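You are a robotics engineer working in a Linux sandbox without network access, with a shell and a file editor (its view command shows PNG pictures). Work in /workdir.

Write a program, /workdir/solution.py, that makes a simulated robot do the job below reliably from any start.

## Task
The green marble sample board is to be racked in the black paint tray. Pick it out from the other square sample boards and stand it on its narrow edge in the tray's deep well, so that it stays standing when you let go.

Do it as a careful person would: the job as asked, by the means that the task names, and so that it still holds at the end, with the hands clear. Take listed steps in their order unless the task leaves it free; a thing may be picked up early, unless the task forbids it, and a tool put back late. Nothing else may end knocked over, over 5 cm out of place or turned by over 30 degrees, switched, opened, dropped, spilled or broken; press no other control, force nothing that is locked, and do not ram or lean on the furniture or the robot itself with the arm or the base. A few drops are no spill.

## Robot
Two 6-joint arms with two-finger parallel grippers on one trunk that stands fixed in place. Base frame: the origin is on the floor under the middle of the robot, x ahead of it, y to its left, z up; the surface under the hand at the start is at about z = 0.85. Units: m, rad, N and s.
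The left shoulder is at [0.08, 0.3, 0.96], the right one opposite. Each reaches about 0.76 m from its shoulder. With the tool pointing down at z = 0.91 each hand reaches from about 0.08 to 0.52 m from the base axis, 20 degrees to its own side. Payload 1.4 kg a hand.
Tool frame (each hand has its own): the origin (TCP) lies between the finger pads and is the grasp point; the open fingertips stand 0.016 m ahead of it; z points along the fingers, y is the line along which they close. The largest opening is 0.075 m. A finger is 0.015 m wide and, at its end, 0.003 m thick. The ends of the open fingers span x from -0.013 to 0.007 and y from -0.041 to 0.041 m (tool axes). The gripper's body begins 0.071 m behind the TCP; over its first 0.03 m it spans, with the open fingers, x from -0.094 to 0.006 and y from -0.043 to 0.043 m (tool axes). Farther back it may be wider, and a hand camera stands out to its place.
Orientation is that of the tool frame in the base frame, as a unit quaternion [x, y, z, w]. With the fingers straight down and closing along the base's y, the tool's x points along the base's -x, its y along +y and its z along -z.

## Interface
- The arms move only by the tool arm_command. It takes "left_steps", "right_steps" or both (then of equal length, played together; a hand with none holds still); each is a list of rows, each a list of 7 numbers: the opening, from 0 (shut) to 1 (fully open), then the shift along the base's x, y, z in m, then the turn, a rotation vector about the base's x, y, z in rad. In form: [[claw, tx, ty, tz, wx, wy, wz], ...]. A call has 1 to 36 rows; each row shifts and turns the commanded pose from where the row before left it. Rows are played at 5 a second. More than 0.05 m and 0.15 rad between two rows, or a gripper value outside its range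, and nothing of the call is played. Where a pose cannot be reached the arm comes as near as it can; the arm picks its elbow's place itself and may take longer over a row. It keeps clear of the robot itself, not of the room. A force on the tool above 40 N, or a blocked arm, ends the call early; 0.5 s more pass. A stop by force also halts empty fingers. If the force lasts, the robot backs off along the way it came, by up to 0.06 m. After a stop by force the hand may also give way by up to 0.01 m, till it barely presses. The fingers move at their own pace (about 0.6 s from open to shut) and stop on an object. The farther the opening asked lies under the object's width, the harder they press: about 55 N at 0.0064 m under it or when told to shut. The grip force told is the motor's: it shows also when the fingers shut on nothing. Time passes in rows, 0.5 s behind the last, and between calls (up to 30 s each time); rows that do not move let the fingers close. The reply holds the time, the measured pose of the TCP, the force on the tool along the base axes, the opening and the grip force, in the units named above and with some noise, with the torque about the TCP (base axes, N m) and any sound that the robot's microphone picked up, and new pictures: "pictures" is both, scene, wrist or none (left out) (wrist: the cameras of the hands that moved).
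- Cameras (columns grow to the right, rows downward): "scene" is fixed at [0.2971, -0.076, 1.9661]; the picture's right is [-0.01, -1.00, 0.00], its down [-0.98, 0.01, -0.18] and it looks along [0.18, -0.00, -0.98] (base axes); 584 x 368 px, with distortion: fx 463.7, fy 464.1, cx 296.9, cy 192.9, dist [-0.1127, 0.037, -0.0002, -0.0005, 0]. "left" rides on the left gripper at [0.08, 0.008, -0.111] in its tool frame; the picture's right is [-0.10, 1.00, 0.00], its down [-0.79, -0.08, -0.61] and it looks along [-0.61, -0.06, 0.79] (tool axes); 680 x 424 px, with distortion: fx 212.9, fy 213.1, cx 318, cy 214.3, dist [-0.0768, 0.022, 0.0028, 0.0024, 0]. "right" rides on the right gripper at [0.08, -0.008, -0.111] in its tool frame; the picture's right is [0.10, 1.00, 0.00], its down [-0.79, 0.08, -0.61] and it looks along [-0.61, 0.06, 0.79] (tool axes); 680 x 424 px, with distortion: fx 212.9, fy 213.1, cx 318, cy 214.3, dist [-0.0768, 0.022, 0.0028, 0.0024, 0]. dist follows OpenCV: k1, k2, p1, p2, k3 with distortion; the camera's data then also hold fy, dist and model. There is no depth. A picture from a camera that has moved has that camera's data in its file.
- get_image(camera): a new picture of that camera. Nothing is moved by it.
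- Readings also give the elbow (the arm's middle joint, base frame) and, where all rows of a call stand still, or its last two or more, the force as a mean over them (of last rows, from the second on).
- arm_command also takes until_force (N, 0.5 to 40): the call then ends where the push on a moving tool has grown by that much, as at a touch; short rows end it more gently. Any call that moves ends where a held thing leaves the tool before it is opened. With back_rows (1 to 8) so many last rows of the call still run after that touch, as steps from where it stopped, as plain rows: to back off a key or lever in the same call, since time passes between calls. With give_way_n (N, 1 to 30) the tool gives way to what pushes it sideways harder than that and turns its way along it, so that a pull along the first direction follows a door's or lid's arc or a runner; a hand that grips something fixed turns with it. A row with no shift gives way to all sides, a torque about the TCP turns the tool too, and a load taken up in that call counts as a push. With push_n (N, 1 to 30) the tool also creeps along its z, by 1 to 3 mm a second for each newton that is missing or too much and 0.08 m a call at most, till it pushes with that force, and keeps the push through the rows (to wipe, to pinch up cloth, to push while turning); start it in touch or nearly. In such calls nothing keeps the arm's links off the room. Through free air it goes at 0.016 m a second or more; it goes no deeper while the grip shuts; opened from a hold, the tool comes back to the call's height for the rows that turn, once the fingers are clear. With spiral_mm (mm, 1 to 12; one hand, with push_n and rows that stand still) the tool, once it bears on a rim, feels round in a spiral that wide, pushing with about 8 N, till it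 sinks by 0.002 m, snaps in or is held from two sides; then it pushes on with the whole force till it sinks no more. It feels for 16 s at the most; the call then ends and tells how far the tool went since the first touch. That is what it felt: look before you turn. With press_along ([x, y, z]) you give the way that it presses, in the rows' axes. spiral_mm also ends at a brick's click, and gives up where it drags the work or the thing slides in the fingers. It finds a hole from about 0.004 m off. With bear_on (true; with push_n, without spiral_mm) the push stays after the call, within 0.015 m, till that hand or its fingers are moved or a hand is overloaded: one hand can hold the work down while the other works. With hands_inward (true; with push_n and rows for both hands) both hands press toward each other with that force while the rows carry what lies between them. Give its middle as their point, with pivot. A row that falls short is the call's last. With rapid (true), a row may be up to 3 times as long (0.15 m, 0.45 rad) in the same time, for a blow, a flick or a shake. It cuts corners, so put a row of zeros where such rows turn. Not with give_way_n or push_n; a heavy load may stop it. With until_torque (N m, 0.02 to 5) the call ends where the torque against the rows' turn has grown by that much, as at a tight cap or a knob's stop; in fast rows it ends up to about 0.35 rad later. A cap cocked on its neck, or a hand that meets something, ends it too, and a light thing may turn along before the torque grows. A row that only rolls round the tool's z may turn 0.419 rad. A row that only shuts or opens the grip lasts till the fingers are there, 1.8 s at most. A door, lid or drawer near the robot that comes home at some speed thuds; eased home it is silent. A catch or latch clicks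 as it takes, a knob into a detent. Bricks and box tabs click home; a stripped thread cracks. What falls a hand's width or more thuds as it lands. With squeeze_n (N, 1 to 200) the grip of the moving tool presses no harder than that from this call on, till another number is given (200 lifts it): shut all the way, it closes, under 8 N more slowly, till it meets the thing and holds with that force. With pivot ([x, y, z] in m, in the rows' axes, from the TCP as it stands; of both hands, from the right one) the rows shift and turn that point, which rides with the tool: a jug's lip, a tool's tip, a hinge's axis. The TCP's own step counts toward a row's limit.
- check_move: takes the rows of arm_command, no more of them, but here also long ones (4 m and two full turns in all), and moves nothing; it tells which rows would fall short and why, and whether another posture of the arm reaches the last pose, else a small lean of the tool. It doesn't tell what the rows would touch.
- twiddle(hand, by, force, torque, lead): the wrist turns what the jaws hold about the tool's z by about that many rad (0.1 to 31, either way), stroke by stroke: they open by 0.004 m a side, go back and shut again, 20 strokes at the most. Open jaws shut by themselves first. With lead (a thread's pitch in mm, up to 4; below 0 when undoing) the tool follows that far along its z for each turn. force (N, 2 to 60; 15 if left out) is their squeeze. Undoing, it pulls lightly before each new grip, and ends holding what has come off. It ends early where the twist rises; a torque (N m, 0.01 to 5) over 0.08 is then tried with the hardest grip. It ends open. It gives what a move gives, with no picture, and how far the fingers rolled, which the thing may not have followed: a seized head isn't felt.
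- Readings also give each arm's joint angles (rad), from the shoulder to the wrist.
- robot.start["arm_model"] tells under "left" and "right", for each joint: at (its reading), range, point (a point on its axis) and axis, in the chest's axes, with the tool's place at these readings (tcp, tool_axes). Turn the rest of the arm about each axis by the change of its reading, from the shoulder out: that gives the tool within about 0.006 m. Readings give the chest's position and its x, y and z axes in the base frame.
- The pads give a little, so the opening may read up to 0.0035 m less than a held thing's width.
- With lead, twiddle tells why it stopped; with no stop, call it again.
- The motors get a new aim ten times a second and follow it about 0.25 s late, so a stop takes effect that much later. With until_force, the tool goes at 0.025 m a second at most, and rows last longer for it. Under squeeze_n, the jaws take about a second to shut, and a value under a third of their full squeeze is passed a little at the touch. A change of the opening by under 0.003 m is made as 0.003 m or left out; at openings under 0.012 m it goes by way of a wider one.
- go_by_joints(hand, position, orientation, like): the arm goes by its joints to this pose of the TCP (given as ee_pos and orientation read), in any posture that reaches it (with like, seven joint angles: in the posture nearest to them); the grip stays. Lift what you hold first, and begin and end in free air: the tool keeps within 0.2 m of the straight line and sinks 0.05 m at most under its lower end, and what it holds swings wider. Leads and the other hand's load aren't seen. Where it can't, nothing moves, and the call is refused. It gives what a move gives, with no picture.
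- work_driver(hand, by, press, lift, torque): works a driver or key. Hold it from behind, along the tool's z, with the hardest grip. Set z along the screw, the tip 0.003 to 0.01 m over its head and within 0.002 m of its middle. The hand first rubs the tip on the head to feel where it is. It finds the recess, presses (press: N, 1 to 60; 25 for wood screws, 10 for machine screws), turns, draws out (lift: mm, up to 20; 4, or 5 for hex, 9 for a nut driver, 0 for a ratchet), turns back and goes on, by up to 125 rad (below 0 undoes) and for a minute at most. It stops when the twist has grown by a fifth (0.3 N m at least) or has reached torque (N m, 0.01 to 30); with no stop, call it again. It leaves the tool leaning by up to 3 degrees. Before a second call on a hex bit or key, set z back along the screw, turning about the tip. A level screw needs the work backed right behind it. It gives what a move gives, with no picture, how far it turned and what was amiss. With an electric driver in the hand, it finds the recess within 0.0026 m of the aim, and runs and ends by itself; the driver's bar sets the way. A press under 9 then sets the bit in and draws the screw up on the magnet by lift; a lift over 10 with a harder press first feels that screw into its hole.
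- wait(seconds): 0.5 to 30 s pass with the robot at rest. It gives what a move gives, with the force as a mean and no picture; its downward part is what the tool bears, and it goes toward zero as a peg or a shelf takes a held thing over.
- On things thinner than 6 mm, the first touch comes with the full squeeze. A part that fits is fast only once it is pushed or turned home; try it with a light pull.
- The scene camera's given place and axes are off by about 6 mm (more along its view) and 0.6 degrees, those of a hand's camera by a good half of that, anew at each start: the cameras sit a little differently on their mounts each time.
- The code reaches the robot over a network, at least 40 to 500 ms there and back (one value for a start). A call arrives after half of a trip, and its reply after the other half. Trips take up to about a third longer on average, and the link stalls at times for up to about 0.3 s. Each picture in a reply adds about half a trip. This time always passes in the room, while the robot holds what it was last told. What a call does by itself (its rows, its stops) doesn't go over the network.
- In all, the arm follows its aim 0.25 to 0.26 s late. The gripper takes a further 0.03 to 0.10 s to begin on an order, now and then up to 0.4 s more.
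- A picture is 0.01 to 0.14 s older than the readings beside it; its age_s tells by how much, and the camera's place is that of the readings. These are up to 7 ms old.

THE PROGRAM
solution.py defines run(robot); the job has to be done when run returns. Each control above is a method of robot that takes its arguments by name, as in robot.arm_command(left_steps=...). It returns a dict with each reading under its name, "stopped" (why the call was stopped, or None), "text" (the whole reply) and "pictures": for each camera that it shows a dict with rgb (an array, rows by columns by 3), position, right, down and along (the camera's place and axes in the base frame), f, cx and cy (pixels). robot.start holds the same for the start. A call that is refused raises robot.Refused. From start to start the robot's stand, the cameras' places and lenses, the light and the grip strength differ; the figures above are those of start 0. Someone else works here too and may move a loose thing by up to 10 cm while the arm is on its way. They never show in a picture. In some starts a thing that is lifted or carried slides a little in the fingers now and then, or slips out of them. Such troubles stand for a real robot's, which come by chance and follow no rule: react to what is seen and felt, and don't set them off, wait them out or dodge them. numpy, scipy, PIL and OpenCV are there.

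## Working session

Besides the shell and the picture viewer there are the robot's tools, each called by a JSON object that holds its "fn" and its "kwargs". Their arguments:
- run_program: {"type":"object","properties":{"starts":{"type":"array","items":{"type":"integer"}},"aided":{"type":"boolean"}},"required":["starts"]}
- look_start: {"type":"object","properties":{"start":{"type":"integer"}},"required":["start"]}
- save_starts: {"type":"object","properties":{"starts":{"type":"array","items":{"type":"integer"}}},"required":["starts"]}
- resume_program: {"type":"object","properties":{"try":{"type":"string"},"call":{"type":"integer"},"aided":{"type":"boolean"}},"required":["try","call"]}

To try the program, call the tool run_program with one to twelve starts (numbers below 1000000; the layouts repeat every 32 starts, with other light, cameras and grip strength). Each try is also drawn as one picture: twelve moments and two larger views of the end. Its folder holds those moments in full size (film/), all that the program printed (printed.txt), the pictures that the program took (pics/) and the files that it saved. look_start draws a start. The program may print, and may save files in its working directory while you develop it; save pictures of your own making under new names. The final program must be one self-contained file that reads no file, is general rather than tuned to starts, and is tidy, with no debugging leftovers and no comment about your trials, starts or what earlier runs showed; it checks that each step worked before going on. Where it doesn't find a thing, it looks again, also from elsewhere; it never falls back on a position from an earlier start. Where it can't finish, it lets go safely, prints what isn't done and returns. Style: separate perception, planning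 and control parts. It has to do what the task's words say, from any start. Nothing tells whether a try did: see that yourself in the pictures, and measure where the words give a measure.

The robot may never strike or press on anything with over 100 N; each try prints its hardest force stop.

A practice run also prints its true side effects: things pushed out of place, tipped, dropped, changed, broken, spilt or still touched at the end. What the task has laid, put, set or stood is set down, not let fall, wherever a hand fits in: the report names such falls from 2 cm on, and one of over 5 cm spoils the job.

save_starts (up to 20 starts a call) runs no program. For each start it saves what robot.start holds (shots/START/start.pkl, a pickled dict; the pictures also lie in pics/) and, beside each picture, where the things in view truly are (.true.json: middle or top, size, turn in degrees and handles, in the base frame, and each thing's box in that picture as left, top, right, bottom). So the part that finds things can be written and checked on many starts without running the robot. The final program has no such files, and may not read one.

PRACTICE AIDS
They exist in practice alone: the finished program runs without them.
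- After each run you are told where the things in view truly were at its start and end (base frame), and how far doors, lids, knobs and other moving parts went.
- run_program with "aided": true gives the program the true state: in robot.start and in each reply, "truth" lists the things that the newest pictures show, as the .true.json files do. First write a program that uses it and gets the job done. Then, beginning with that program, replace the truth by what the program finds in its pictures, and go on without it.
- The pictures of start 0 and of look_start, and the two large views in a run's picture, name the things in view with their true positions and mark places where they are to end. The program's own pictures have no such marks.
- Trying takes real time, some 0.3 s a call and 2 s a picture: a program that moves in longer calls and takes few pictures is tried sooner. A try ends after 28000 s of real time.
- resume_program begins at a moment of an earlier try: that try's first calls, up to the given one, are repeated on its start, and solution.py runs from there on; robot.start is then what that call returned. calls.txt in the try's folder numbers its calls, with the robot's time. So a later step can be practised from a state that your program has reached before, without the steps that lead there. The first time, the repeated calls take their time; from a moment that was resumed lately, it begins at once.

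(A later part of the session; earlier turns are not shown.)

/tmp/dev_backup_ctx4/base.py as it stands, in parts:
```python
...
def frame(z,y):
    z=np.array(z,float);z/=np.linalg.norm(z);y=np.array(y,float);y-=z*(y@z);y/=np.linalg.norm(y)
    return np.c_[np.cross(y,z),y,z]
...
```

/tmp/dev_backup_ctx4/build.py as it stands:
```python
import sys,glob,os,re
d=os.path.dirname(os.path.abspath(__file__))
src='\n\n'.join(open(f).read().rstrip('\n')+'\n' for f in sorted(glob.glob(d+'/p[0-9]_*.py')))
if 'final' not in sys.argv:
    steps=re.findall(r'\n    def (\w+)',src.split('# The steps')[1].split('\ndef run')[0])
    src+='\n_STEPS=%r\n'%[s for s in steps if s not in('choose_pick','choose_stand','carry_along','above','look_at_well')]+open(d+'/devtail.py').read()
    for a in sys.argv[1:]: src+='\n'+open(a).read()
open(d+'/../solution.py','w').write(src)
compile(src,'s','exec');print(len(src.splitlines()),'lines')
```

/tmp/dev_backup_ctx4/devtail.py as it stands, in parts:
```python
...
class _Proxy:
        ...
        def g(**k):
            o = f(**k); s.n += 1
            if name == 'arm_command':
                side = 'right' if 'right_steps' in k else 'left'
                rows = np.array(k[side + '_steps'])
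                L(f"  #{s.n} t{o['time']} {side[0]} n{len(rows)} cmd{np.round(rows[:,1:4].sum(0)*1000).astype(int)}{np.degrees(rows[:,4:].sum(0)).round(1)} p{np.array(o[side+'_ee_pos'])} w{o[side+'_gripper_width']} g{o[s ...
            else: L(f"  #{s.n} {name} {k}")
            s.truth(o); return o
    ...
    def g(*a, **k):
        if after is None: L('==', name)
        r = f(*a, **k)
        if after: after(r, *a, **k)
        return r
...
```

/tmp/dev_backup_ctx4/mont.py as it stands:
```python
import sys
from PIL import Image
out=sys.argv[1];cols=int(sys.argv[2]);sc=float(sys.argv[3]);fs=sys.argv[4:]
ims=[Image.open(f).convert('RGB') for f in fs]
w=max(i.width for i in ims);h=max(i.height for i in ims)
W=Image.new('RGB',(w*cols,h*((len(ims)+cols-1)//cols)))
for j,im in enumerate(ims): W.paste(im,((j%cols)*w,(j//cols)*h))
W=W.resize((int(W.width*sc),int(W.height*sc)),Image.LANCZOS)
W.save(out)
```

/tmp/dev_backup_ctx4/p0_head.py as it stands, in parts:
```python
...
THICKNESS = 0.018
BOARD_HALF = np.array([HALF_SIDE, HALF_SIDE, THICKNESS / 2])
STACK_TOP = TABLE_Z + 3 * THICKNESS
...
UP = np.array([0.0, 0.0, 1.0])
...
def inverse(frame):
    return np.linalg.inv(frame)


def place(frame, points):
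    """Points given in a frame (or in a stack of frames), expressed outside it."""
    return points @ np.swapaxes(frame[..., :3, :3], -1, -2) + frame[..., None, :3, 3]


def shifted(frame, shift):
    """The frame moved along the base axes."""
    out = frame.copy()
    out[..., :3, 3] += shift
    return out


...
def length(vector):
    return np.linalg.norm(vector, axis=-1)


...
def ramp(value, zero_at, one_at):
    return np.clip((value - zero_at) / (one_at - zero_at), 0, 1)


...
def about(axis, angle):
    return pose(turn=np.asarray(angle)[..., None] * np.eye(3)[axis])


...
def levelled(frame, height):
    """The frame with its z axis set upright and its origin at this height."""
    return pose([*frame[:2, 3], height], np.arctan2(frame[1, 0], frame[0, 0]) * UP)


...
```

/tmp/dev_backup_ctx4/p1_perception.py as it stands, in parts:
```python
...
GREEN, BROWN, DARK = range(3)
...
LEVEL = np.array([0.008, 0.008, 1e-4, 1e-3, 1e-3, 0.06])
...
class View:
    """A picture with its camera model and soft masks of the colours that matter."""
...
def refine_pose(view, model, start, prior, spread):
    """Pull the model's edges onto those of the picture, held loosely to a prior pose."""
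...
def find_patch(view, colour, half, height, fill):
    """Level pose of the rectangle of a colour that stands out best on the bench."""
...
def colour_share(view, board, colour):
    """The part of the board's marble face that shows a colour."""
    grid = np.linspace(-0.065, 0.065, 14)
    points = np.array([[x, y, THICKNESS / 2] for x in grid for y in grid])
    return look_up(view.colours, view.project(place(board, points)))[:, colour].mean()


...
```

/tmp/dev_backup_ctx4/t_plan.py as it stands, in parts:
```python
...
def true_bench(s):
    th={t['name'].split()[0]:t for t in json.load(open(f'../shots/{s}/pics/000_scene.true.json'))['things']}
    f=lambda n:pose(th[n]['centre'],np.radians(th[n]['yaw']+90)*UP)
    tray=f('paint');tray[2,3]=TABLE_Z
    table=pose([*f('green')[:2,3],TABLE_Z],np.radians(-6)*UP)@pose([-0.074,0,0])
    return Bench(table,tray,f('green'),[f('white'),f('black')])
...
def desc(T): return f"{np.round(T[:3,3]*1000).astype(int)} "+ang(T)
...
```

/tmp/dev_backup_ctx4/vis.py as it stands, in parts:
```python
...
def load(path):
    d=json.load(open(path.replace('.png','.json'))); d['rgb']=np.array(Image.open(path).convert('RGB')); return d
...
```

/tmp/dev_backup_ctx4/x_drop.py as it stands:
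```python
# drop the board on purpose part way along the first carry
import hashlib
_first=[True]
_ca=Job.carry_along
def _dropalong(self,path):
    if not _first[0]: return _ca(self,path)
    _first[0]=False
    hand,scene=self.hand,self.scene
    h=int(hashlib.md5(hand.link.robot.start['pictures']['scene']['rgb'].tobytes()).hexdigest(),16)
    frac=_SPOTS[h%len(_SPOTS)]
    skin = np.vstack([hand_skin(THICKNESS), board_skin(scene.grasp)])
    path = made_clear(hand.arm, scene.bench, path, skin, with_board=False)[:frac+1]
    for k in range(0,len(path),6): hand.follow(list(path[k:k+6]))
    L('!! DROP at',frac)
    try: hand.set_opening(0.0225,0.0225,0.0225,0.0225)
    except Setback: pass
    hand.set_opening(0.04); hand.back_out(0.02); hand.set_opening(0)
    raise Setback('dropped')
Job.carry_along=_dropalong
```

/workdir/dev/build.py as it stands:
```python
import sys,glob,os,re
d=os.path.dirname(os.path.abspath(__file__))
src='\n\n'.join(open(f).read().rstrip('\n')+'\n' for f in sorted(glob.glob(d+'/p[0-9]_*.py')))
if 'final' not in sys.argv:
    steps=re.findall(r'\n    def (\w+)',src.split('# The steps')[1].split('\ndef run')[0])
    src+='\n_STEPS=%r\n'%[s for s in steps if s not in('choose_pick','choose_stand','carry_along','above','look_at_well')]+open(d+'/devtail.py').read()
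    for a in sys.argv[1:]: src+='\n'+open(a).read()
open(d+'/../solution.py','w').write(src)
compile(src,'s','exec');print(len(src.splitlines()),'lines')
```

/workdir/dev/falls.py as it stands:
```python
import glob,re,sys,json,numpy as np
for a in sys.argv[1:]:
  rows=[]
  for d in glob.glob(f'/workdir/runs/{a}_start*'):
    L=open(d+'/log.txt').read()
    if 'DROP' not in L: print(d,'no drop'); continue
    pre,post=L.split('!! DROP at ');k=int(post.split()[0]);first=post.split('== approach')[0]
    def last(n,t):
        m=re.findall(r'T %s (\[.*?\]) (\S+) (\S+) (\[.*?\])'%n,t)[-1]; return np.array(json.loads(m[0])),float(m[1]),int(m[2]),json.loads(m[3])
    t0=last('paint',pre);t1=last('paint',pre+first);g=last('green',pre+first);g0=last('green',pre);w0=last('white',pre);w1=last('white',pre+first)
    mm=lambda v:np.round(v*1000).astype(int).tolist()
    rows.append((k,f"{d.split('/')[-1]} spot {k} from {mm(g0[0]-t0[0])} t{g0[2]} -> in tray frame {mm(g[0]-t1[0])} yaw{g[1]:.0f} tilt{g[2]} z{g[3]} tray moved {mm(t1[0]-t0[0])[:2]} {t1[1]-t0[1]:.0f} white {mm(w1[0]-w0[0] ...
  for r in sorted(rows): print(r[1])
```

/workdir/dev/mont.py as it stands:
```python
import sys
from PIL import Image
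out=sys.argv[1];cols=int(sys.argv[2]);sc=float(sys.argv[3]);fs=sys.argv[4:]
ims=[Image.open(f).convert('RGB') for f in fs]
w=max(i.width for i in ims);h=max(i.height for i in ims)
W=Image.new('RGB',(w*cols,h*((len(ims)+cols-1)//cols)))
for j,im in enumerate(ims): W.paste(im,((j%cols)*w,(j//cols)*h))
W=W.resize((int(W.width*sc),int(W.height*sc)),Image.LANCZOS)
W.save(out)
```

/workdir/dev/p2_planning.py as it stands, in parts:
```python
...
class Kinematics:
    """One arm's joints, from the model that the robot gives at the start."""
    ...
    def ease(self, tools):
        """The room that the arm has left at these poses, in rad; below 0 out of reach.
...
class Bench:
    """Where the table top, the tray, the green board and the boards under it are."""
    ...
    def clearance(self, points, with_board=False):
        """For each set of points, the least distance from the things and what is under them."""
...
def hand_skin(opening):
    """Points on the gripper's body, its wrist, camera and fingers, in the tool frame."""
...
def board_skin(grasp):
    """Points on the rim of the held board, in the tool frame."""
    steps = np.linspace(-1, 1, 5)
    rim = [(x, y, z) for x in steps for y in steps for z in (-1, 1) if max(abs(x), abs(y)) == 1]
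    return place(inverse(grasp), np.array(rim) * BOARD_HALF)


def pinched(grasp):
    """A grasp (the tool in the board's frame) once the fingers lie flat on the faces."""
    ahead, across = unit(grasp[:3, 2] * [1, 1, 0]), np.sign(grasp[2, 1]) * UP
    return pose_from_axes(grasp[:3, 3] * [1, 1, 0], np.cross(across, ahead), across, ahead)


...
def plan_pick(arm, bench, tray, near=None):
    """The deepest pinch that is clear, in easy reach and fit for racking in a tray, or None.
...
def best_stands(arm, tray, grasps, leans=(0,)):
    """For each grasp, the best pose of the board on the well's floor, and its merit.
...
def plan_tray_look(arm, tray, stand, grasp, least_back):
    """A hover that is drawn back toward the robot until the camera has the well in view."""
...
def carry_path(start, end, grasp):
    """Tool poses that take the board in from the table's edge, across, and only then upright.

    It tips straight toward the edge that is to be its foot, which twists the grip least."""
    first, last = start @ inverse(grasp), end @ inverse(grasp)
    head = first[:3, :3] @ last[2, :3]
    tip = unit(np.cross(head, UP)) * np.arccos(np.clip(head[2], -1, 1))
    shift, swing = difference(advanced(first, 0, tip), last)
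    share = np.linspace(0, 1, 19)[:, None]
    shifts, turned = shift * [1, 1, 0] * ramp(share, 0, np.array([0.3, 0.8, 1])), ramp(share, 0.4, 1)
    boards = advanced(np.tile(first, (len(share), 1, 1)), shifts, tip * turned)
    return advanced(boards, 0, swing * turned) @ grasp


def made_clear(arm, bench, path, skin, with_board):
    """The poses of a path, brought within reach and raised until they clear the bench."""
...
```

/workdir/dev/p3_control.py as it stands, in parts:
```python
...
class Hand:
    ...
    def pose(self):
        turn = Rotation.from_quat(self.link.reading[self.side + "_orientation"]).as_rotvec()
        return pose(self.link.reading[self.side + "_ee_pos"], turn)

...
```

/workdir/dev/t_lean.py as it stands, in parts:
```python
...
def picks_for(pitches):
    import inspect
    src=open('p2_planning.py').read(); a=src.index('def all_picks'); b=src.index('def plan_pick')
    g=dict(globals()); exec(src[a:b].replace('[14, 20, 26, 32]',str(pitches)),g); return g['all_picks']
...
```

```bash
cd /workdir/dev; python3 - <<'E'
p=open('p2_planning.py').read()
p=p.replace('''    """Tool poses that take the board in from the table's edge, across, and only then upright.''','''    """Tool poses that take the board across and turn it upright on the way.''')
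p=p.replace("shifts, turned = shift * [1, 1, 0] * ramp(share, 0, np.array([0.3, 0.8, 1])), ramp(share, 0.4, 1)","shifts, turned = shift * [1, 1, 0] * ramp(share, 0, 0.8), ramp(share, 0.4, 1)")
open('p2_planning.py','w').write(p)
E
cat > t_path.py <<'E'
from t_plan import *
for s in (5,8,2,0):
    st=pickle.load(open(f'../shots/{s}/start.pkl','rb'));arm=Kinematics(st,'right');b=true_bench(s)
    for d in ([0,0,0],[-0.03,0.09,0],[-0.02,-0.1,0]):
        b2=Bench(b.table,shifted(b.tray,d),b.board,b.others)
        p=plan_pick(arm,b2,b2.tray); g=pinched(p.grasp)
        stand=best_stands(arm,b2.tray,g[None])[0][0]; V=plan_tray_look(arm,b2.tray,stand,g,0)
        S=shifted(b.board@pose(turn=[0,0.2,0])@g,0.04*UP)
        raw=carry_path(S,V,g)
        path=made_clear(arm,b2,raw,np.vstack([hand_skin(THICKNESS),board_skin(g)]),False)
        print(s,d,desc(p.grasp),arm.ease(path)[::3].round(2), b2.clearance(place(path,board_skin(g))).min().round(3),'xy dev',length((path-raw)[:,:2,3]).max().round(3),'inside',place(inverse(b.table),(path@inverse(g))[:,:3,3])[::3,0].round(2))
E
python3 t_path.py; cat > x_spots.py <<'E'
_SPOTS=[3,4,5,6,7,8,9]
E
python3 build.py x_drop.py x_spots.py
```

```text
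5 [0, 0, 0] [-47 -54  10] yaw20 pitch14 [0.57 0.56 0.42 0.67 0.88 0.38 0.22] 0.042 xy dev 0.0 inside [0.07 0.1  0.12 0.15 0.18 0.2  0.2 ]
5 [-0.03, 0.09, 0] [-47 -54  10] yaw20 pitch14 [0.59 0.66 0.54 0.8  0.72 0.24 0.16] 0.042 xy dev 0.0 inside [0.07 0.09 0.11 0.13 0.14 0.16 0.16]
5 [-0.02, -0.1, 0] [-47 -54  10] yaw20 pitch14 [0.57 0.49 0.27 0.53 0.87 0.36 0.1 ] 0.042 xy dev 0.0 inside [0.07 0.1  0.12 0.14 0.17 0.19 0.19]
8 [0, 0, 0] [-47 -54  10] yaw20 pitch14 [0.58 0.57 0.63 0.78 0.7  0.19 0.08] 0.042 xy dev 0.013 inside [0.07 0.1  0.12 0.15 0.18 0.2  0.2 ]
8 [-0.03, 0.09, 0] [-47 -54  10] yaw20 pitch14 [0.6  0.69 0.71 0.66 0.59 0.19 0.17] 0.042 xy dev 0.0 inside [0.07 0.08 0.09 0.1  0.12 0.12 0.12]
8 [-0.02, -0.1, 0] [-47 -54  10] yaw20 pitch14 [0.58 0.56 0.59 0.75 0.83 0.39 0.25] 0.042 xy dev 0.0 inside [0.07 0.1  0.12 0.14 0.17 0.19 0.19]
2 [0, 0, 0] [-49 -55  11] yaw30 pitch14 [0.54 0.61 0.63 0.96 0.92 0.34 0.08] 0.042 xy dev 0.009 inside [0.07 0.1  0.12 0.15 0.18 0.2  0.2 ]
2 [-0.03, 0.09, 0] [-49 -48  10] yaw20 pitch14 [0.25 0.26 0.26 0.45 0.75 0.63 0.45] 0.042 xy dev 0.0 inside [0.07 0.06 0.05 0.03 0.02 0.01 0.01]
2 [-0.02, -0.1, 0] [-47 -54  10] yaw20 pitch14 [0.57 0.56 0.6  0.87 0.79 0.27 0.09] 0.042 xy dev 0.004 inside [0.07 0.1  0.12 0.14 0.17 0.19 0.19]
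0 [0, 0, 0] [-47 -56  11] yaw40 pitch14 [0.51 0.61 0.58 0.76 1.2  0.71 0.47] 0.042 xy dev 0.0 inside [0.07 0.1  0.12 0.15 0.18 0.2  0.2 ]
0 [-0.03, 0.09, 0] [-47 -54  10] yaw20 pitch14 [0.57 0.66 0.64 0.94 0.91 0.4  0.28] 0.042 xy dev 0.0 inside [0.07 0.08 0.09 0.1  0.12 0.12 0.12]
0 [-0.02, -0.1, 0] [-47 -56  11] yaw40 pitch14 [0.51 0.53 0.54 0.68 1.07 0.78 0.56] 0.042 xy dev 0.0 inside [0.07 0.1  0.12 0.14 0.17 0.19 0.19]
1520 lines
```

{"fn": "run_program", "kwargs": {"starts": [162,163,164,165,166,167,168,169], "aided": true}}

```text
start 162: the program ran to its end; ended at 79 s after 52 calls; force stops 0; side effects: none; picture: runs/022_start162/film.png
truly, at the start (base frame, m): green marble sample middle [0.46, 0.25, 0.895], turned -90.0 degrees; paint tray middle [0.55, -0.15, 0.882], turned -90.0 degrees; white marble sample middle [0.49, 0.25, 0.877], turned -75.0 degrees; black marble sample middle [0.5, 0.25, 0.859], turned -90.0 degrees
truly, at the end (base frame, m): green marble sample middle [0.508, -0.055, 0.929], turned -180.0 degrees; paint tray middle [0.55, -0.15, 0.882], turned -90.0 degrees; white marble sample middle [0.49, 0.25, 0.877], turned -75.0 degrees; black marble sample middle [0.5, 0.25, 0.859], turned -90.0 degrees
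Attempt 1: dropped.
Done: the green board stands on its edge in the tray's well.

start 163: the program ran to its end; ended at 136 s after 80 calls; force stops 0; side effects: none; picture: runs/022_start163/film.png
truly, at the start (base frame, m): green marble sample middle [0.46, 0.15, 0.895], turned -90.0 degrees; paint tray middle [0.55, -0.25, 0.882], turned -90.0 degrees; white marble sample middle [0.49, 0.15, 0.877], turned -75.0 degrees; black marble sample middle [0.5, 0.15, 0.859], turned -90.0 degrees; long stirring stick middle [0.72, 0.45, 0.854], turned -90.0 degrees; rough sample board middle [0.63, 0.64, 0.859], turned -90.0 degrees
truly, at the end (base frame, m): green marble sample middle [0.544, -0.163, 0.929], turned -179.0 degrees; paint tray middle [0.549, -0.259, 0.882], turned -89.0 degrees; white marble sample middle [0.491, 0.153, 0.877], turned -74.0 degrees; black marble sample middle [0.5, 0.15, 0.859], turned -90.0 degrees; rough sample board middle [0.63, 0.64, 0.859], turned -90.0 degrees
Attempt 1: dropped.
Done: the green board stands on its edge in the tray's well.

start 164: the program ran to its end; ended at 80 s after 53 calls; force stops 0; side effects: none; picture: runs/022_start164/film.png
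truly, at the start (base frame, m): green marble sample middle [0.46, 0.1, 0.895], turned -90.0 degrees; paint tray middle [0.55, -0.3, 0.882], turned -90.0 degrees; white marble sample middle [0.49, 0.1, 0.877], turned -75.0 degrees; black marble sample middle [0.5, 0.1, 0.859], turned -90.0 degrees; long stirring stick middle [0.72, 0.4, 0.854], turned -90.0 degrees; rough sample board middle [0.63, 0.59, 0.859], turned -90.0 degrees
truly, at the end (base frame, m): green marble sample middle [0.551, -0.203, 0.929], turned -180.0 degrees; paint tray middle [0.55, -0.3, 0.882], turned -90.0 degrees; white marble sample middle [0.49, 0.1, 0.877], turned -75.0 degrees; black marble sample middle [0.5, 0.1, 0.859], turned -90.0 degrees; rough sample board middle [0.63, 0.59, 0.859], turned -90.0 degrees
Attempt 1: dropped.
Done: the green board stands on its edge in the tray's well.

start 165: the program ran to its end; ended at 167 s after 89 calls; force stops 1, the hardest at 40 N; side effects: none; picture: runs/022_start165/film.png
truly, at the start (base frame, m): green marble sample middle [0.41, 0.1, 0.895], turned -90.0 degrees; paint tray middle [0.5, -0.3, 0.882], turned -90.0 degrees; white marble sample middle [0.44, 0.1, 0.877], turned -75.0 degrees; black marble sample middle [0.45, 0.1, 0.859], turned -90.0 degrees; long stirring stick middle [0.67, 0.4, 0.854], turned -90.0 degrees; rough sample board middle [0.58, 0.59, 0.859], turned -90.0 degrees
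truly, at the end (base frame, m): green marble sample middle [0.455, -0.206, 0.929], turned 0.0 degrees; paint tray middle [0.5, -0.3, 0.882], turned -90.0 degrees; white marble sample middle [0.443, 0.102, 0.877], turned -73.0 degrees; rough sample board middle [0.58, 0.59, 0.859], turned -90.0 degrees; black marble sample middle [0.45, 0.1, 0.859], turned -90.0 degrees; long stirring stick middle [0.67, 0.4, 0.854], turned -90.0 degrees
Attempt 1: dropped.
Attempt 2: a move was stopped in row 2 (right hand): the force on the tool passed its limit at 40 N (the readings are from after the stop); the commanded pose is now the measured one.
Done: the green board stands on its edge in the tray's well.

start 166: the program ran to its end; ended at 282 s after 103 calls; force stops 0; side effects: none; picture: runs/022_start166/film.png
truly, at the start (base frame, m): green marble sample middle [0.41, 0.15, 0.895], turned -90.0 degrees; paint tray middle [0.5, -0.25, 0.882], turned -90.0 degrees; white marble sample middle [0.44, 0.15, 0.877], turned -75.0 degrees; black marble sample middle [0.45, 0.15, 0.859], turned -90.0 degrees; long stirring stick middle [0.67, 0.45, 0.854], turned -90.0 degrees; rough sample board middle [0.58, 0.64, 0.859], turned -90.0 degrees
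truly, at the end (base frame, m): green marble sample middle [0.464, -0.035, 0.897], turned -73.0 degrees; paint tray middle [0.503, -0.264, 0.882], turned -88.0 degrees; white marble sample middle [0.442, 0.15, 0.877], turned -74.0 degrees; black marble sample middle [0.45, 0.15, 0.859], turned -90.0 degrees; rough sample board middle [0.58, 0.64, 0.859], turned -90.0 degrees; long stirring stick middle [0.67, 0.45, 0.854], turned -90.0 degrees
Attempt 1: dropped.
Attempt 2: the hand's camera did not find the green board.
Attempt 3: the hand's camera did not find the green board.
Attempt 4: the hand's camera did not find the green board.
Attempt 5: the hand's camera did not find the green board.
Attempt 6: the hand's camera did not find the green board.
Not done: the green board has not been stood in the tray's well.

start 167: the program ran to its end; ended at 128 s after 77 calls; force stops 0; side effects: none; picture: runs/022_start167/film.png
truly, at the start (base frame, m): green marble sample middle [0.51, 0.1, 0.895], turned -90.0 degrees; paint tray middle [0.6, -0.3, 0.882], turned -90.0 degrees; white marble sample middle [0.54, 0.1, 0.877], turned -75.0 degrees; black marble sample middle [0.55, 0.1, 0.859], turned -90.0 degrees; long stirring stick middle [0.77, 0.4, 0.854], turned -90.0 degrees; rough sample board middle [0.68, 0.59, 0.859], turned -90.0 degrees
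truly, at the end (base frame, m): green marble sample middle [0.563, -0.203, 0.929], turned -180.0 degrees; paint tray middle [0.604, -0.3, 0.882], turned -91.0 degrees; white marble sample middle [0.547, 0.103, 0.877], turned -71.0 degrees; black marble sample middle [0.55, 0.1, 0.859], turned -90.0 degrees
Attempt 1: dropped.
Done: the green board stands on its edge in the tray's well.

start 168: the program ran to its end; ended at 121 s after 73 calls; force stops 0; side effects: none; picture: runs/022_start168/film.png
truly, at the start (base frame, m): green marble sample middle [0.41, 0.2, 0.895], turned -90.0 degrees; paint tray middle [0.5, -0.2, 0.882], turned -90.0 degrees; white marble sample middle [0.44, 0.2, 0.877], turned -75.0 degrees; black marble sample middle [0.45, 0.2, 0.859], turned -90.0 degrees; long stirring stick middle [0.67, 0.5, 0.854], turned -90.0 degrees; rough sample board middle [0.58, 0.69, 0.859], turned -90.0 degrees
truly, at the end (base frame, m): green marble sample middle [0.507, -0.118, 0.929], turned 87.0 degrees; paint tray middle [0.502, -0.218, 0.882], turned -92.0 degrees; white marble sample middle [0.445, 0.201, 0.877], turned -77.0 degrees; black marble sample middle [0.45, 0.2, 0.859], turned -90.0 degrees; long stirring stick middle [0.67, 0.5, 0.854], turned -90.0 degrees; rough sample board middle [0.58, 0.69, 0.859], turned -90.0 degrees
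Attempt 1: dropped.
Done: the green board stands on its edge in the tray's well.

start 169: the program ran to its end; ended at 191 s after 78 calls; force stops 0; side effects: sample green on the floor; picture: runs/022_start169/film.png
truly, at the start (base frame, m): green marble sample middle [0.46, 0.25, 0.895], turned -90.0 degrees; paint tray middle [0.55, -0.15, 0.882], turned -90.0 degrees; white marble sample middle [0.49, 0.25, 0.877], turned -75.0 degrees; black marble sample middle [0.5, 0.25, 0.859], turned -90.0 degrees
truly, at the end (base frame, m): green marble sample middle [0.068, 0.256, 0.045], turned -31.0 degrees; paint tray middle [0.55, -0.153, 0.882], turned -90.0 degrees; white marble sample middle [0.49, 0.251, 0.877], turned -75.0 degrees; black marble sample middle [0.5, 0.25, 0.859], turned -90.0 degrees
Attempt 1: dropped.
Attempt 2: the hand's camera did not find the fallen board.
Attempt 3: the hand's camera did not find the fallen board.
Attempt 4: the hand's camera did not find the fallen board.
Attempt 5: the hand's camera did not find the fallen board.
Attempt 6: the hand's camera did not find the fallen board.
Not done: the green board has not been stood in the tray's well.
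```

```bash
cd /workdir; python3 dev/falls.py 022
```

```text
022_start162 spot 3 from [-70, 342, 70] t15 -> in tray frame [-42, 95, 47] yaw-180 tilt90 z[0.854, 1.004] tray moved [0, 0] 0 white [0, 0]
022_start164 spot 5 from [-49, 297, 73] t14 -> in tray frame [1, 97, 47] yaw-180 tilt90 z[0.854, 1.004] tray moved [0, 0] 0 white [0, 0]
022_start163 spot 6 from [-52, 280, 89] t12 -> in tray frame [-54, 257, -1] yaw-113 tilt12 z[0.85, 0.912] tray moved [0, -1] 0 white [-1, 2]
022_start167 spot 6 from [-58, 282, 80] t14 -> in tray frame [-48, 273, 1] yaw-115 tilt13 z[0.85, 0.916] tray moved [0, 0] 0 white [0, 0]
022_start169 spot 8 from [-43, 234, 106] t18 -> in tray frame [-482, 407, -837] yaw-32 tilt24 z[0.0, 0.091] tray moved [0, -3] 0 white [0, 1]
022_start165 spot 9 from [-43, 222, 114] t23 -> in tray frame [-22, 295, 2] yaw87 tilt164 z[0.85, 0.919] tray moved [0, -1] 0 white [1, 2]
022_start166 spot 9 from [-54, 217, 124] t25 -> in tray frame [-39, 229, 15] yaw-73 tilt25 z[0.85, 0.943] tray moved [3, -14] 2 white [0, 0]
022_start168 spot 9 from [-17, 213, 121] t24 -> in tray frame [-67, 275, -3] yaw109 tilt165 z[0.85, 0.908] tray moved [2, -18] -2 white [0, 0]
```

```bash
cd /workdir; sed -n '/DROP/,$p' runs/022_start166/log.txt | sed -n '/== go_to_board/,/!! setback/p' | head -32 | cut -c1-170 | grep -v "fit board s0.02 share0.[0-9]* n.* e[0-9] movedX"; echo; sed -n '/DROP/,$p' runs/022_start165/log.txt | sed -n '/== go_to_board/,/!! setback/p' | grep -v "    fit" | head -34 | cut -c1-190
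```

```text
== go_to_board
  #35 t78.2 r n1 cmd[0 0 0][0. 0. 0.] p[ 0.2785 -0.4209  0.9912] w0.0604 g0.1 F[-2.2, 0.7, -1.5] 
    pick ('[-45  28  10]r[-42.9 117.9 -92.1]', np.float64(0.03799999999999999))
  #36 t85.9 r n23 cmd[ 58 379   3][-51.1 -27.2  68.4] p[ 0.3358 -0.044   0.9958] w0.0604 g0.1 F[-0.4, -1.3, 0.2] 
  #37 get_image {'camera': 'scene'}
    scene tray [ 507 -251  850]r[0. 0. 2.]
    scene board None
== pick_of_fallen
  #38 get_image {'camera': 'right'}
    fit board s0.02 share0.99 n88 e5 moved[-11  -9 -14]r[-24.1   8.1  -6.9]
    fit board s0.02 share0.99 n88 e5 moved[-11  -9  22]r[-24.1   8.   -6.9]
    fit board s0.02 share0.99 n88 e5 moved[-11  -9   0]r[-37.2  13.8  -6.4]
    fit board s0.02 share0.99 n87 e5 moved[-13  -8  -3]r[-35.5  -0.1  -9.5]
    fit board s0.02 share0.99 n88 e5 moved[-12  -9   0]r[-22.4  -6.   -9.8]
    fit board s0.02 share0.98 n87 e5 moved[-11  -8  -6]r[-11.    2.3  -7.3]
    fit board s0.02 share0.99 n88 e5 moved[-12  -8  -4]r[-12.6  16.2  -4.4]
    fit board s0.02 share0.99 n88 e5 moved[-10  -9   5]r[-25.6  22.1  -3.9]
  #39 get_image {'camera': 'scene'}
    fit board s0.016 share0.99 n68 e4 moved[8 8 0]r[-0.   0.   1.9]
    board [466 -25 895]r[-21.3   2.7  15.2] tips [[-120, -41, 104], [-132, -5, 56]] sup ['[ 19 173  63]r[24.3 -7.3 -0.2]', '[ 37 178  48]r[ 25.1  -4.3 -14.2]']
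    pick ('[-46  31   8]r[-98.4  56.8 -39.8]', np.float64(0.03199999999999999))
  #40 t97.2 r n17 cmd[ -1  18 -22][-10.5  14.   46.8] p[ 0.3364 -0.0258  0.9725] w0.0604 g0.0 F[1.6, 2.9, 0.5] 
  #41 t99.0 r n4 cmd[ -2  -1 -44][0.1 0.6 0.1] p[ 0.3347 -0.0251  0.9334] w0.0604 g0.1 F[-0.8, 0.2, 2.1] 
  #42 get_image {'camera': 'right'}
    fit board s0.006 share0.95 n126 e7 moved[-3  5  6]r[ 0.1 -0.3  0.3]
    board [462 -19 899]r[-21.2   2.4  15.6] tips [[-99, 19, 50], [-128, 24, -3]] sup ['[ 19 173  63]r[24.3 -7.3 -0.2]', '[ 37 178  48]r[ 25.1  -4.3 -14.2]']
    pick ('[-46  31   8]r[-98.4  56.8 -39.8]', np.float64(0.03199999999999999))
== grip
  #43 t105.3 r n12 cmd[ 20  11 -28][-0.5 -0.  28.9] p[ 0.3525 -0.017   0.9012] w0.0604 g0.1 F[-1.9, -1.6, 1.8] 
  #44 get_image {'camera': 'right'}
    fit board s0.006 share0.62 n56 e4 moved[0 5 1]r[-0.2  0.9  0.1]
    fit board s0.02 share0.58 n54 e4 moved[1 9 0]r[-1.1  0.8 -1.3]

== go_to_board
  #36 t65.7 r n1 cmd[0 0 0][0. 0. 0.] p[ 0.2776 -0.4207  0.9945] w0.0605 g0.1 F[-1.5, 0.0, -0.9] 
    pick ('[-43 -41 -10]r[68.5 39.6 50.6]', np.float64(0.03799999999999999))
  #37 t75.7 r n31 cmd[ 72 471   0][-42.2 -43.3  87.7] p[0.3513 0.0502 0.9953] w0.0605 g0.1 F[-0.5, -5.2, -0.7] 
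  #38 get_image {'camera': 'scene'}
    scene tray [ 503 -294  850]r[0.  0.  0.1]
    scene board [476   0 895]r[179.9  -6.1  -0. ]
== pick_of_fallen
  #39 get_image {'camera': 'right'}
  #40 get_image {'camera': 'scene'}
    board [507 -15 883]r[-171.8    3.2    5.9] tips [[-141, -79, -114], [-161, -72, -57]] sup ['[-39 -94  37]r[163.4 -25.   -3.9]', '[-25 -94  55]r[165.6  -5.7  -6.4]']
    pick ('[-50  39  -7]r[52.8 44.3 71. ]', np.float64(0.02599999999999998))
  #41 t83.2 r n8 cmd[  30 -101  -31][ 8.3  4.6 -3.3] p[ 0.3799 -0.0476  0.9603] w0.0605 g0.2 F[1.4, 5.8, -1.0] 
  #42 t84.7 r n4 cmd[  1  -3 -41][1.  0.5 7.6] p[ 0.3819 -0.0515  0.9255] w0.0605 g0.0 F[-1.1, 0.4, -0.8] 
  #43 get_image {'camera': 'right'}
    board [492 -15 874]r[-170.8    1.8    8.8] tips [[-89, 28, -68], [-112, 28, -12]] sup ['[-39 -94  37]r[163.4 -25.   -3.9]', '[-25 -94  55]r[165.6  -5.7  -6.4]']
    pick ('[-50  39  -7]r[52.8 44.3 71. ]', np.float64(0.02599999999999998))
== grip
  #44 t88.7 r n6 cmd[ 10  -2 -40][-0.   2.1  8.3] p[ 0.3921 -0.0548  0.8847] w0.0605 g0.1 F[-2.0, 0.0, 3.0] 
  #45 get_image {'camera': 'right'}
    board [492  -9 872]r[-170.3    1.5    8.6] tips [[-74, 38, -30], [-100, 43, 24]] sup 
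  #46 t90.5 r n2 cmd[17  7 -3][ 0.7 -0.3  0.1] p[ 0.397  -0.051   0.8814] w0.0605 g0.0 F[-0.4, 0.2, 0.6] stopped in row 2 (right hand): the force on the tool passed its limit at 40 N (the re
!! setback a move was stopped in row 2 (right hand): the force on the tool passed its limit at 40 N (the readings are from after the stop); the commanded pose is now the measured one
== go_to_board
  #51 t101.7 r n1 cmd[0 0 0][0. 0. 0.] p[ 0.2784 -0.4208  0.9917] w0.0605 g0.0 F[-2.3, 1.6, -1.8] 
    pick ('[-44 -30 -10]r[65.8 46.  58.9]', np.float64(0.03799999999999999))
  #52 t110.2 r n29 cmd[ 68 460   3][-39.6 -33.   79.4] p[0.3469 0.0373 0.9934] w0.0605 g0.1 F[-0.7, -5.0, -2.4] 
  #53 get_image {'camera': 'scene'}
    scene tray [ 503 -294  850]r[0.  0.  0.1]
    scene board [476   0 895]r[179.9  -6.5  -0. ]
== pick_of_fallen
  #54 get_image {'camera': 'right'}
  #55 get_image {'camera': 'scene'}
    board [493 -20 891]r[-171.2    0.5    9.5] tips [[-129, -69, -97], [-154, -68, -42]] sup ['[-39 -95  35]r[164.4 -24.3  -4.9]', '[-25 -95  52]r[166.5  -4.8  -7.3]']
```

```bash
cd /workdir; sed -n '/DROP/,$p' runs/022_start166/log.txt | grep -B3 "did not find" | cut -c1-120 | head -24;  ls runs/022_start166/pics/*png | xargs -n1 basename | sed -n 14,26p | tr '\n' ' '
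```

```text
  #44 get_image {'camera': 'right'}
    fit board s0.006 share0.62 n56 e4 moved[0 5 1]r[-0.2  0.9  0.1]
    fit board s0.02 share0.58 n54 e4 moved[1 9 0]r[-1.1  0.8 -1.3]
!! setback the hand's camera did not find the green board
--
  #58 get_image {'camera': 'right'}
    fit board s0.006 share0.43 n40 e3 moved[1 8 2]r[-1.   0.4 -1.4]
    fit board s0.02 share0.51 n46 e3 moved[ 1  7 -1]r[-0.6  2.3 -0.5]
!! setback the hand's camera did not find the green board
--
  #72 get_image {'camera': 'right'}
    fit board s0.006 share0.45 n40 e3 moved[0 2 3]r[-0.2  0.2 -0. ]
    fit board s0.02 share0.40 n40 e4 moved[ 4 14 -4]r[-1.4  3.8 -2.3]
!! setback the hand's camera did not find the green board
--
  #86 get_image {'camera': 'right'}
    fit board s0.006 share0.66 n54 e4 moved[ 2  5 -1]r[-0.2  1.2  0. ]
    fit board s0.02 share0.67 n56 e4 moved[ 2  6 -1]r[-0.3  1.2 -0.1]
!! setback the hand's camera did not find the green board
--
  #100 get_image {'camera': 'right'}
    fit board s0.006 share0.42 n40 e3 moved[ 1 11  1]r[-1.4  0.4 -1.8]
    fit board s0.02 share0.46 n51 e3 moved[ 6 25 -9]r[-2.2  6.8 -4. ]
!! setback the hand's camera did not find the green board
047_scene.png 048_right.png 049_scene.png 053_right.png 056_right.png 061_scene.png 065_scene.png 066_right.png 067_scene.png 071_right.png 073_right.png 079_scene.png 083_scene.png 
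```

```bash
cd /workdir; P=runs/022_start166/pics; python3 dev/mont.py /tmp/m.png 2 0.8 $P/047_scene.png $P/048_right.png $P/053_right.png $P/056_right.png
```

```text
(no output)
```

View /tmp/m.png

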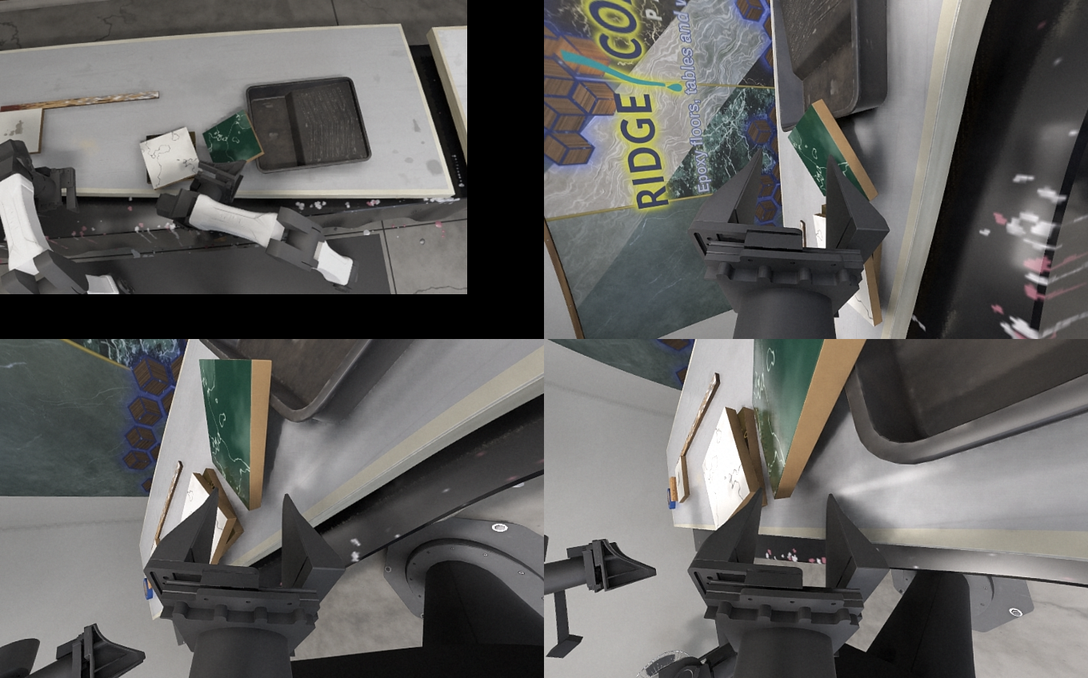

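```bash
cd /workdir; sed -n '/DROP/,$p' runs/022_start169/log.txt | grep "scene board\|pick " | head -4 | cut -c1-120;  cd dev; cat > t_fp.py <<'E'
from lib import *
import sys
for d in sys.argv[1:]:
    f=sorted(glob.glob(f'../runs/{d}/pics/*scene.png'))[-1]; v=View(load(f))
    for colour,flip in ((GREEN,0),(BROWN,np.pi)):
        patch=find_patch(v,colour,BOARD_HALF[:2],STACK_TOP,0.6); guess=levelled(patch,STACK_TOP-THICKNESS/2)@about(0,flip)
        fit=refine_pose(v,board_outline,guess,guess,LEVEL)
        print(d,colour,fit.frame[:3,3],fit.edges,fit.count,round(fit.share,2),round(float(colour_share(v,fit.frame@about(0,flip),colour)),2))
E
python3 t_fp.py 022_start169 021_start154 021_start160 021_start158 021_start159 021_start156 021_start155 021_start161 021_start152 021_start150
```

```text
    scene board [275 197 895]r[  0.    0.  -31.8]
    pick ('[ 31 -37   8]r[-101.3  -27.1   21.2]', np.float64(0.044))
    scene board [275 197 895]r[  0.    0.  -31.6]
    scene board [275 197 895]r[  0.    0.  -31.6]
022_start169 0 [0.275 0.197 0.895] 2 24 0.25 0.26
022_start169 1 [ 0.582 -0.585  0.895] 0 1 0.01 0.03
021_start154 0 [0.394 0.14  0.895] 0 0 0.0 0.0
021_start154 1 [ 0.544 -0.006  0.895] 4 69 0.72 0.99
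021_start160 0 [0.41  0.632 0.895] 0 0 0.0 0.0
021_start160 1 [ 0.552 -0.002  0.895] 4 87 0.91 1.0
021_start158 0 [0.25  0.512 0.895] 0 0 0.0 0.0
021_start158 1 [ 0.435 -0.26   0.895] 4 80 0.83 0.99
021_start159 0 [ 0.518 -0.628  0.895] 0 0 0.0 0.0
021_start159 1 [ 0.416 -0.209  0.895] 3 51 0.53 0.6
021_start156 0 [0.206 0.664 0.895] 0 0 0.0 0.0
021_start156 1 [ 0.517 -0.184  0.895] 4 60 0.62 1.0
021_start155 0 [ 0.53  -0.108  0.895] 0 0 0.0 0.0
021_start155 1 [0.594 0.618 0.895] 2 49 0.64 0.12
021_start161 0 [ 0.69  -0.584  0.895] 0 0 0.0 0.0
021_start161 1 [ 0.515 -0.175  0.895] 2 40 0.42 0.51
021_start152 0 [ 0.478 -0.081  0.895] 2 35 0.36 0.66
021_start152 1 [0.57  0.565 0.895] 2 46 0.48 0.1
021_start150 0 [ 0.478 -0.135  0.895] 2 38 0.4 0.71
021_start150 1 [0.599 0.613 0.895] 2 38 0.4 0.15
```

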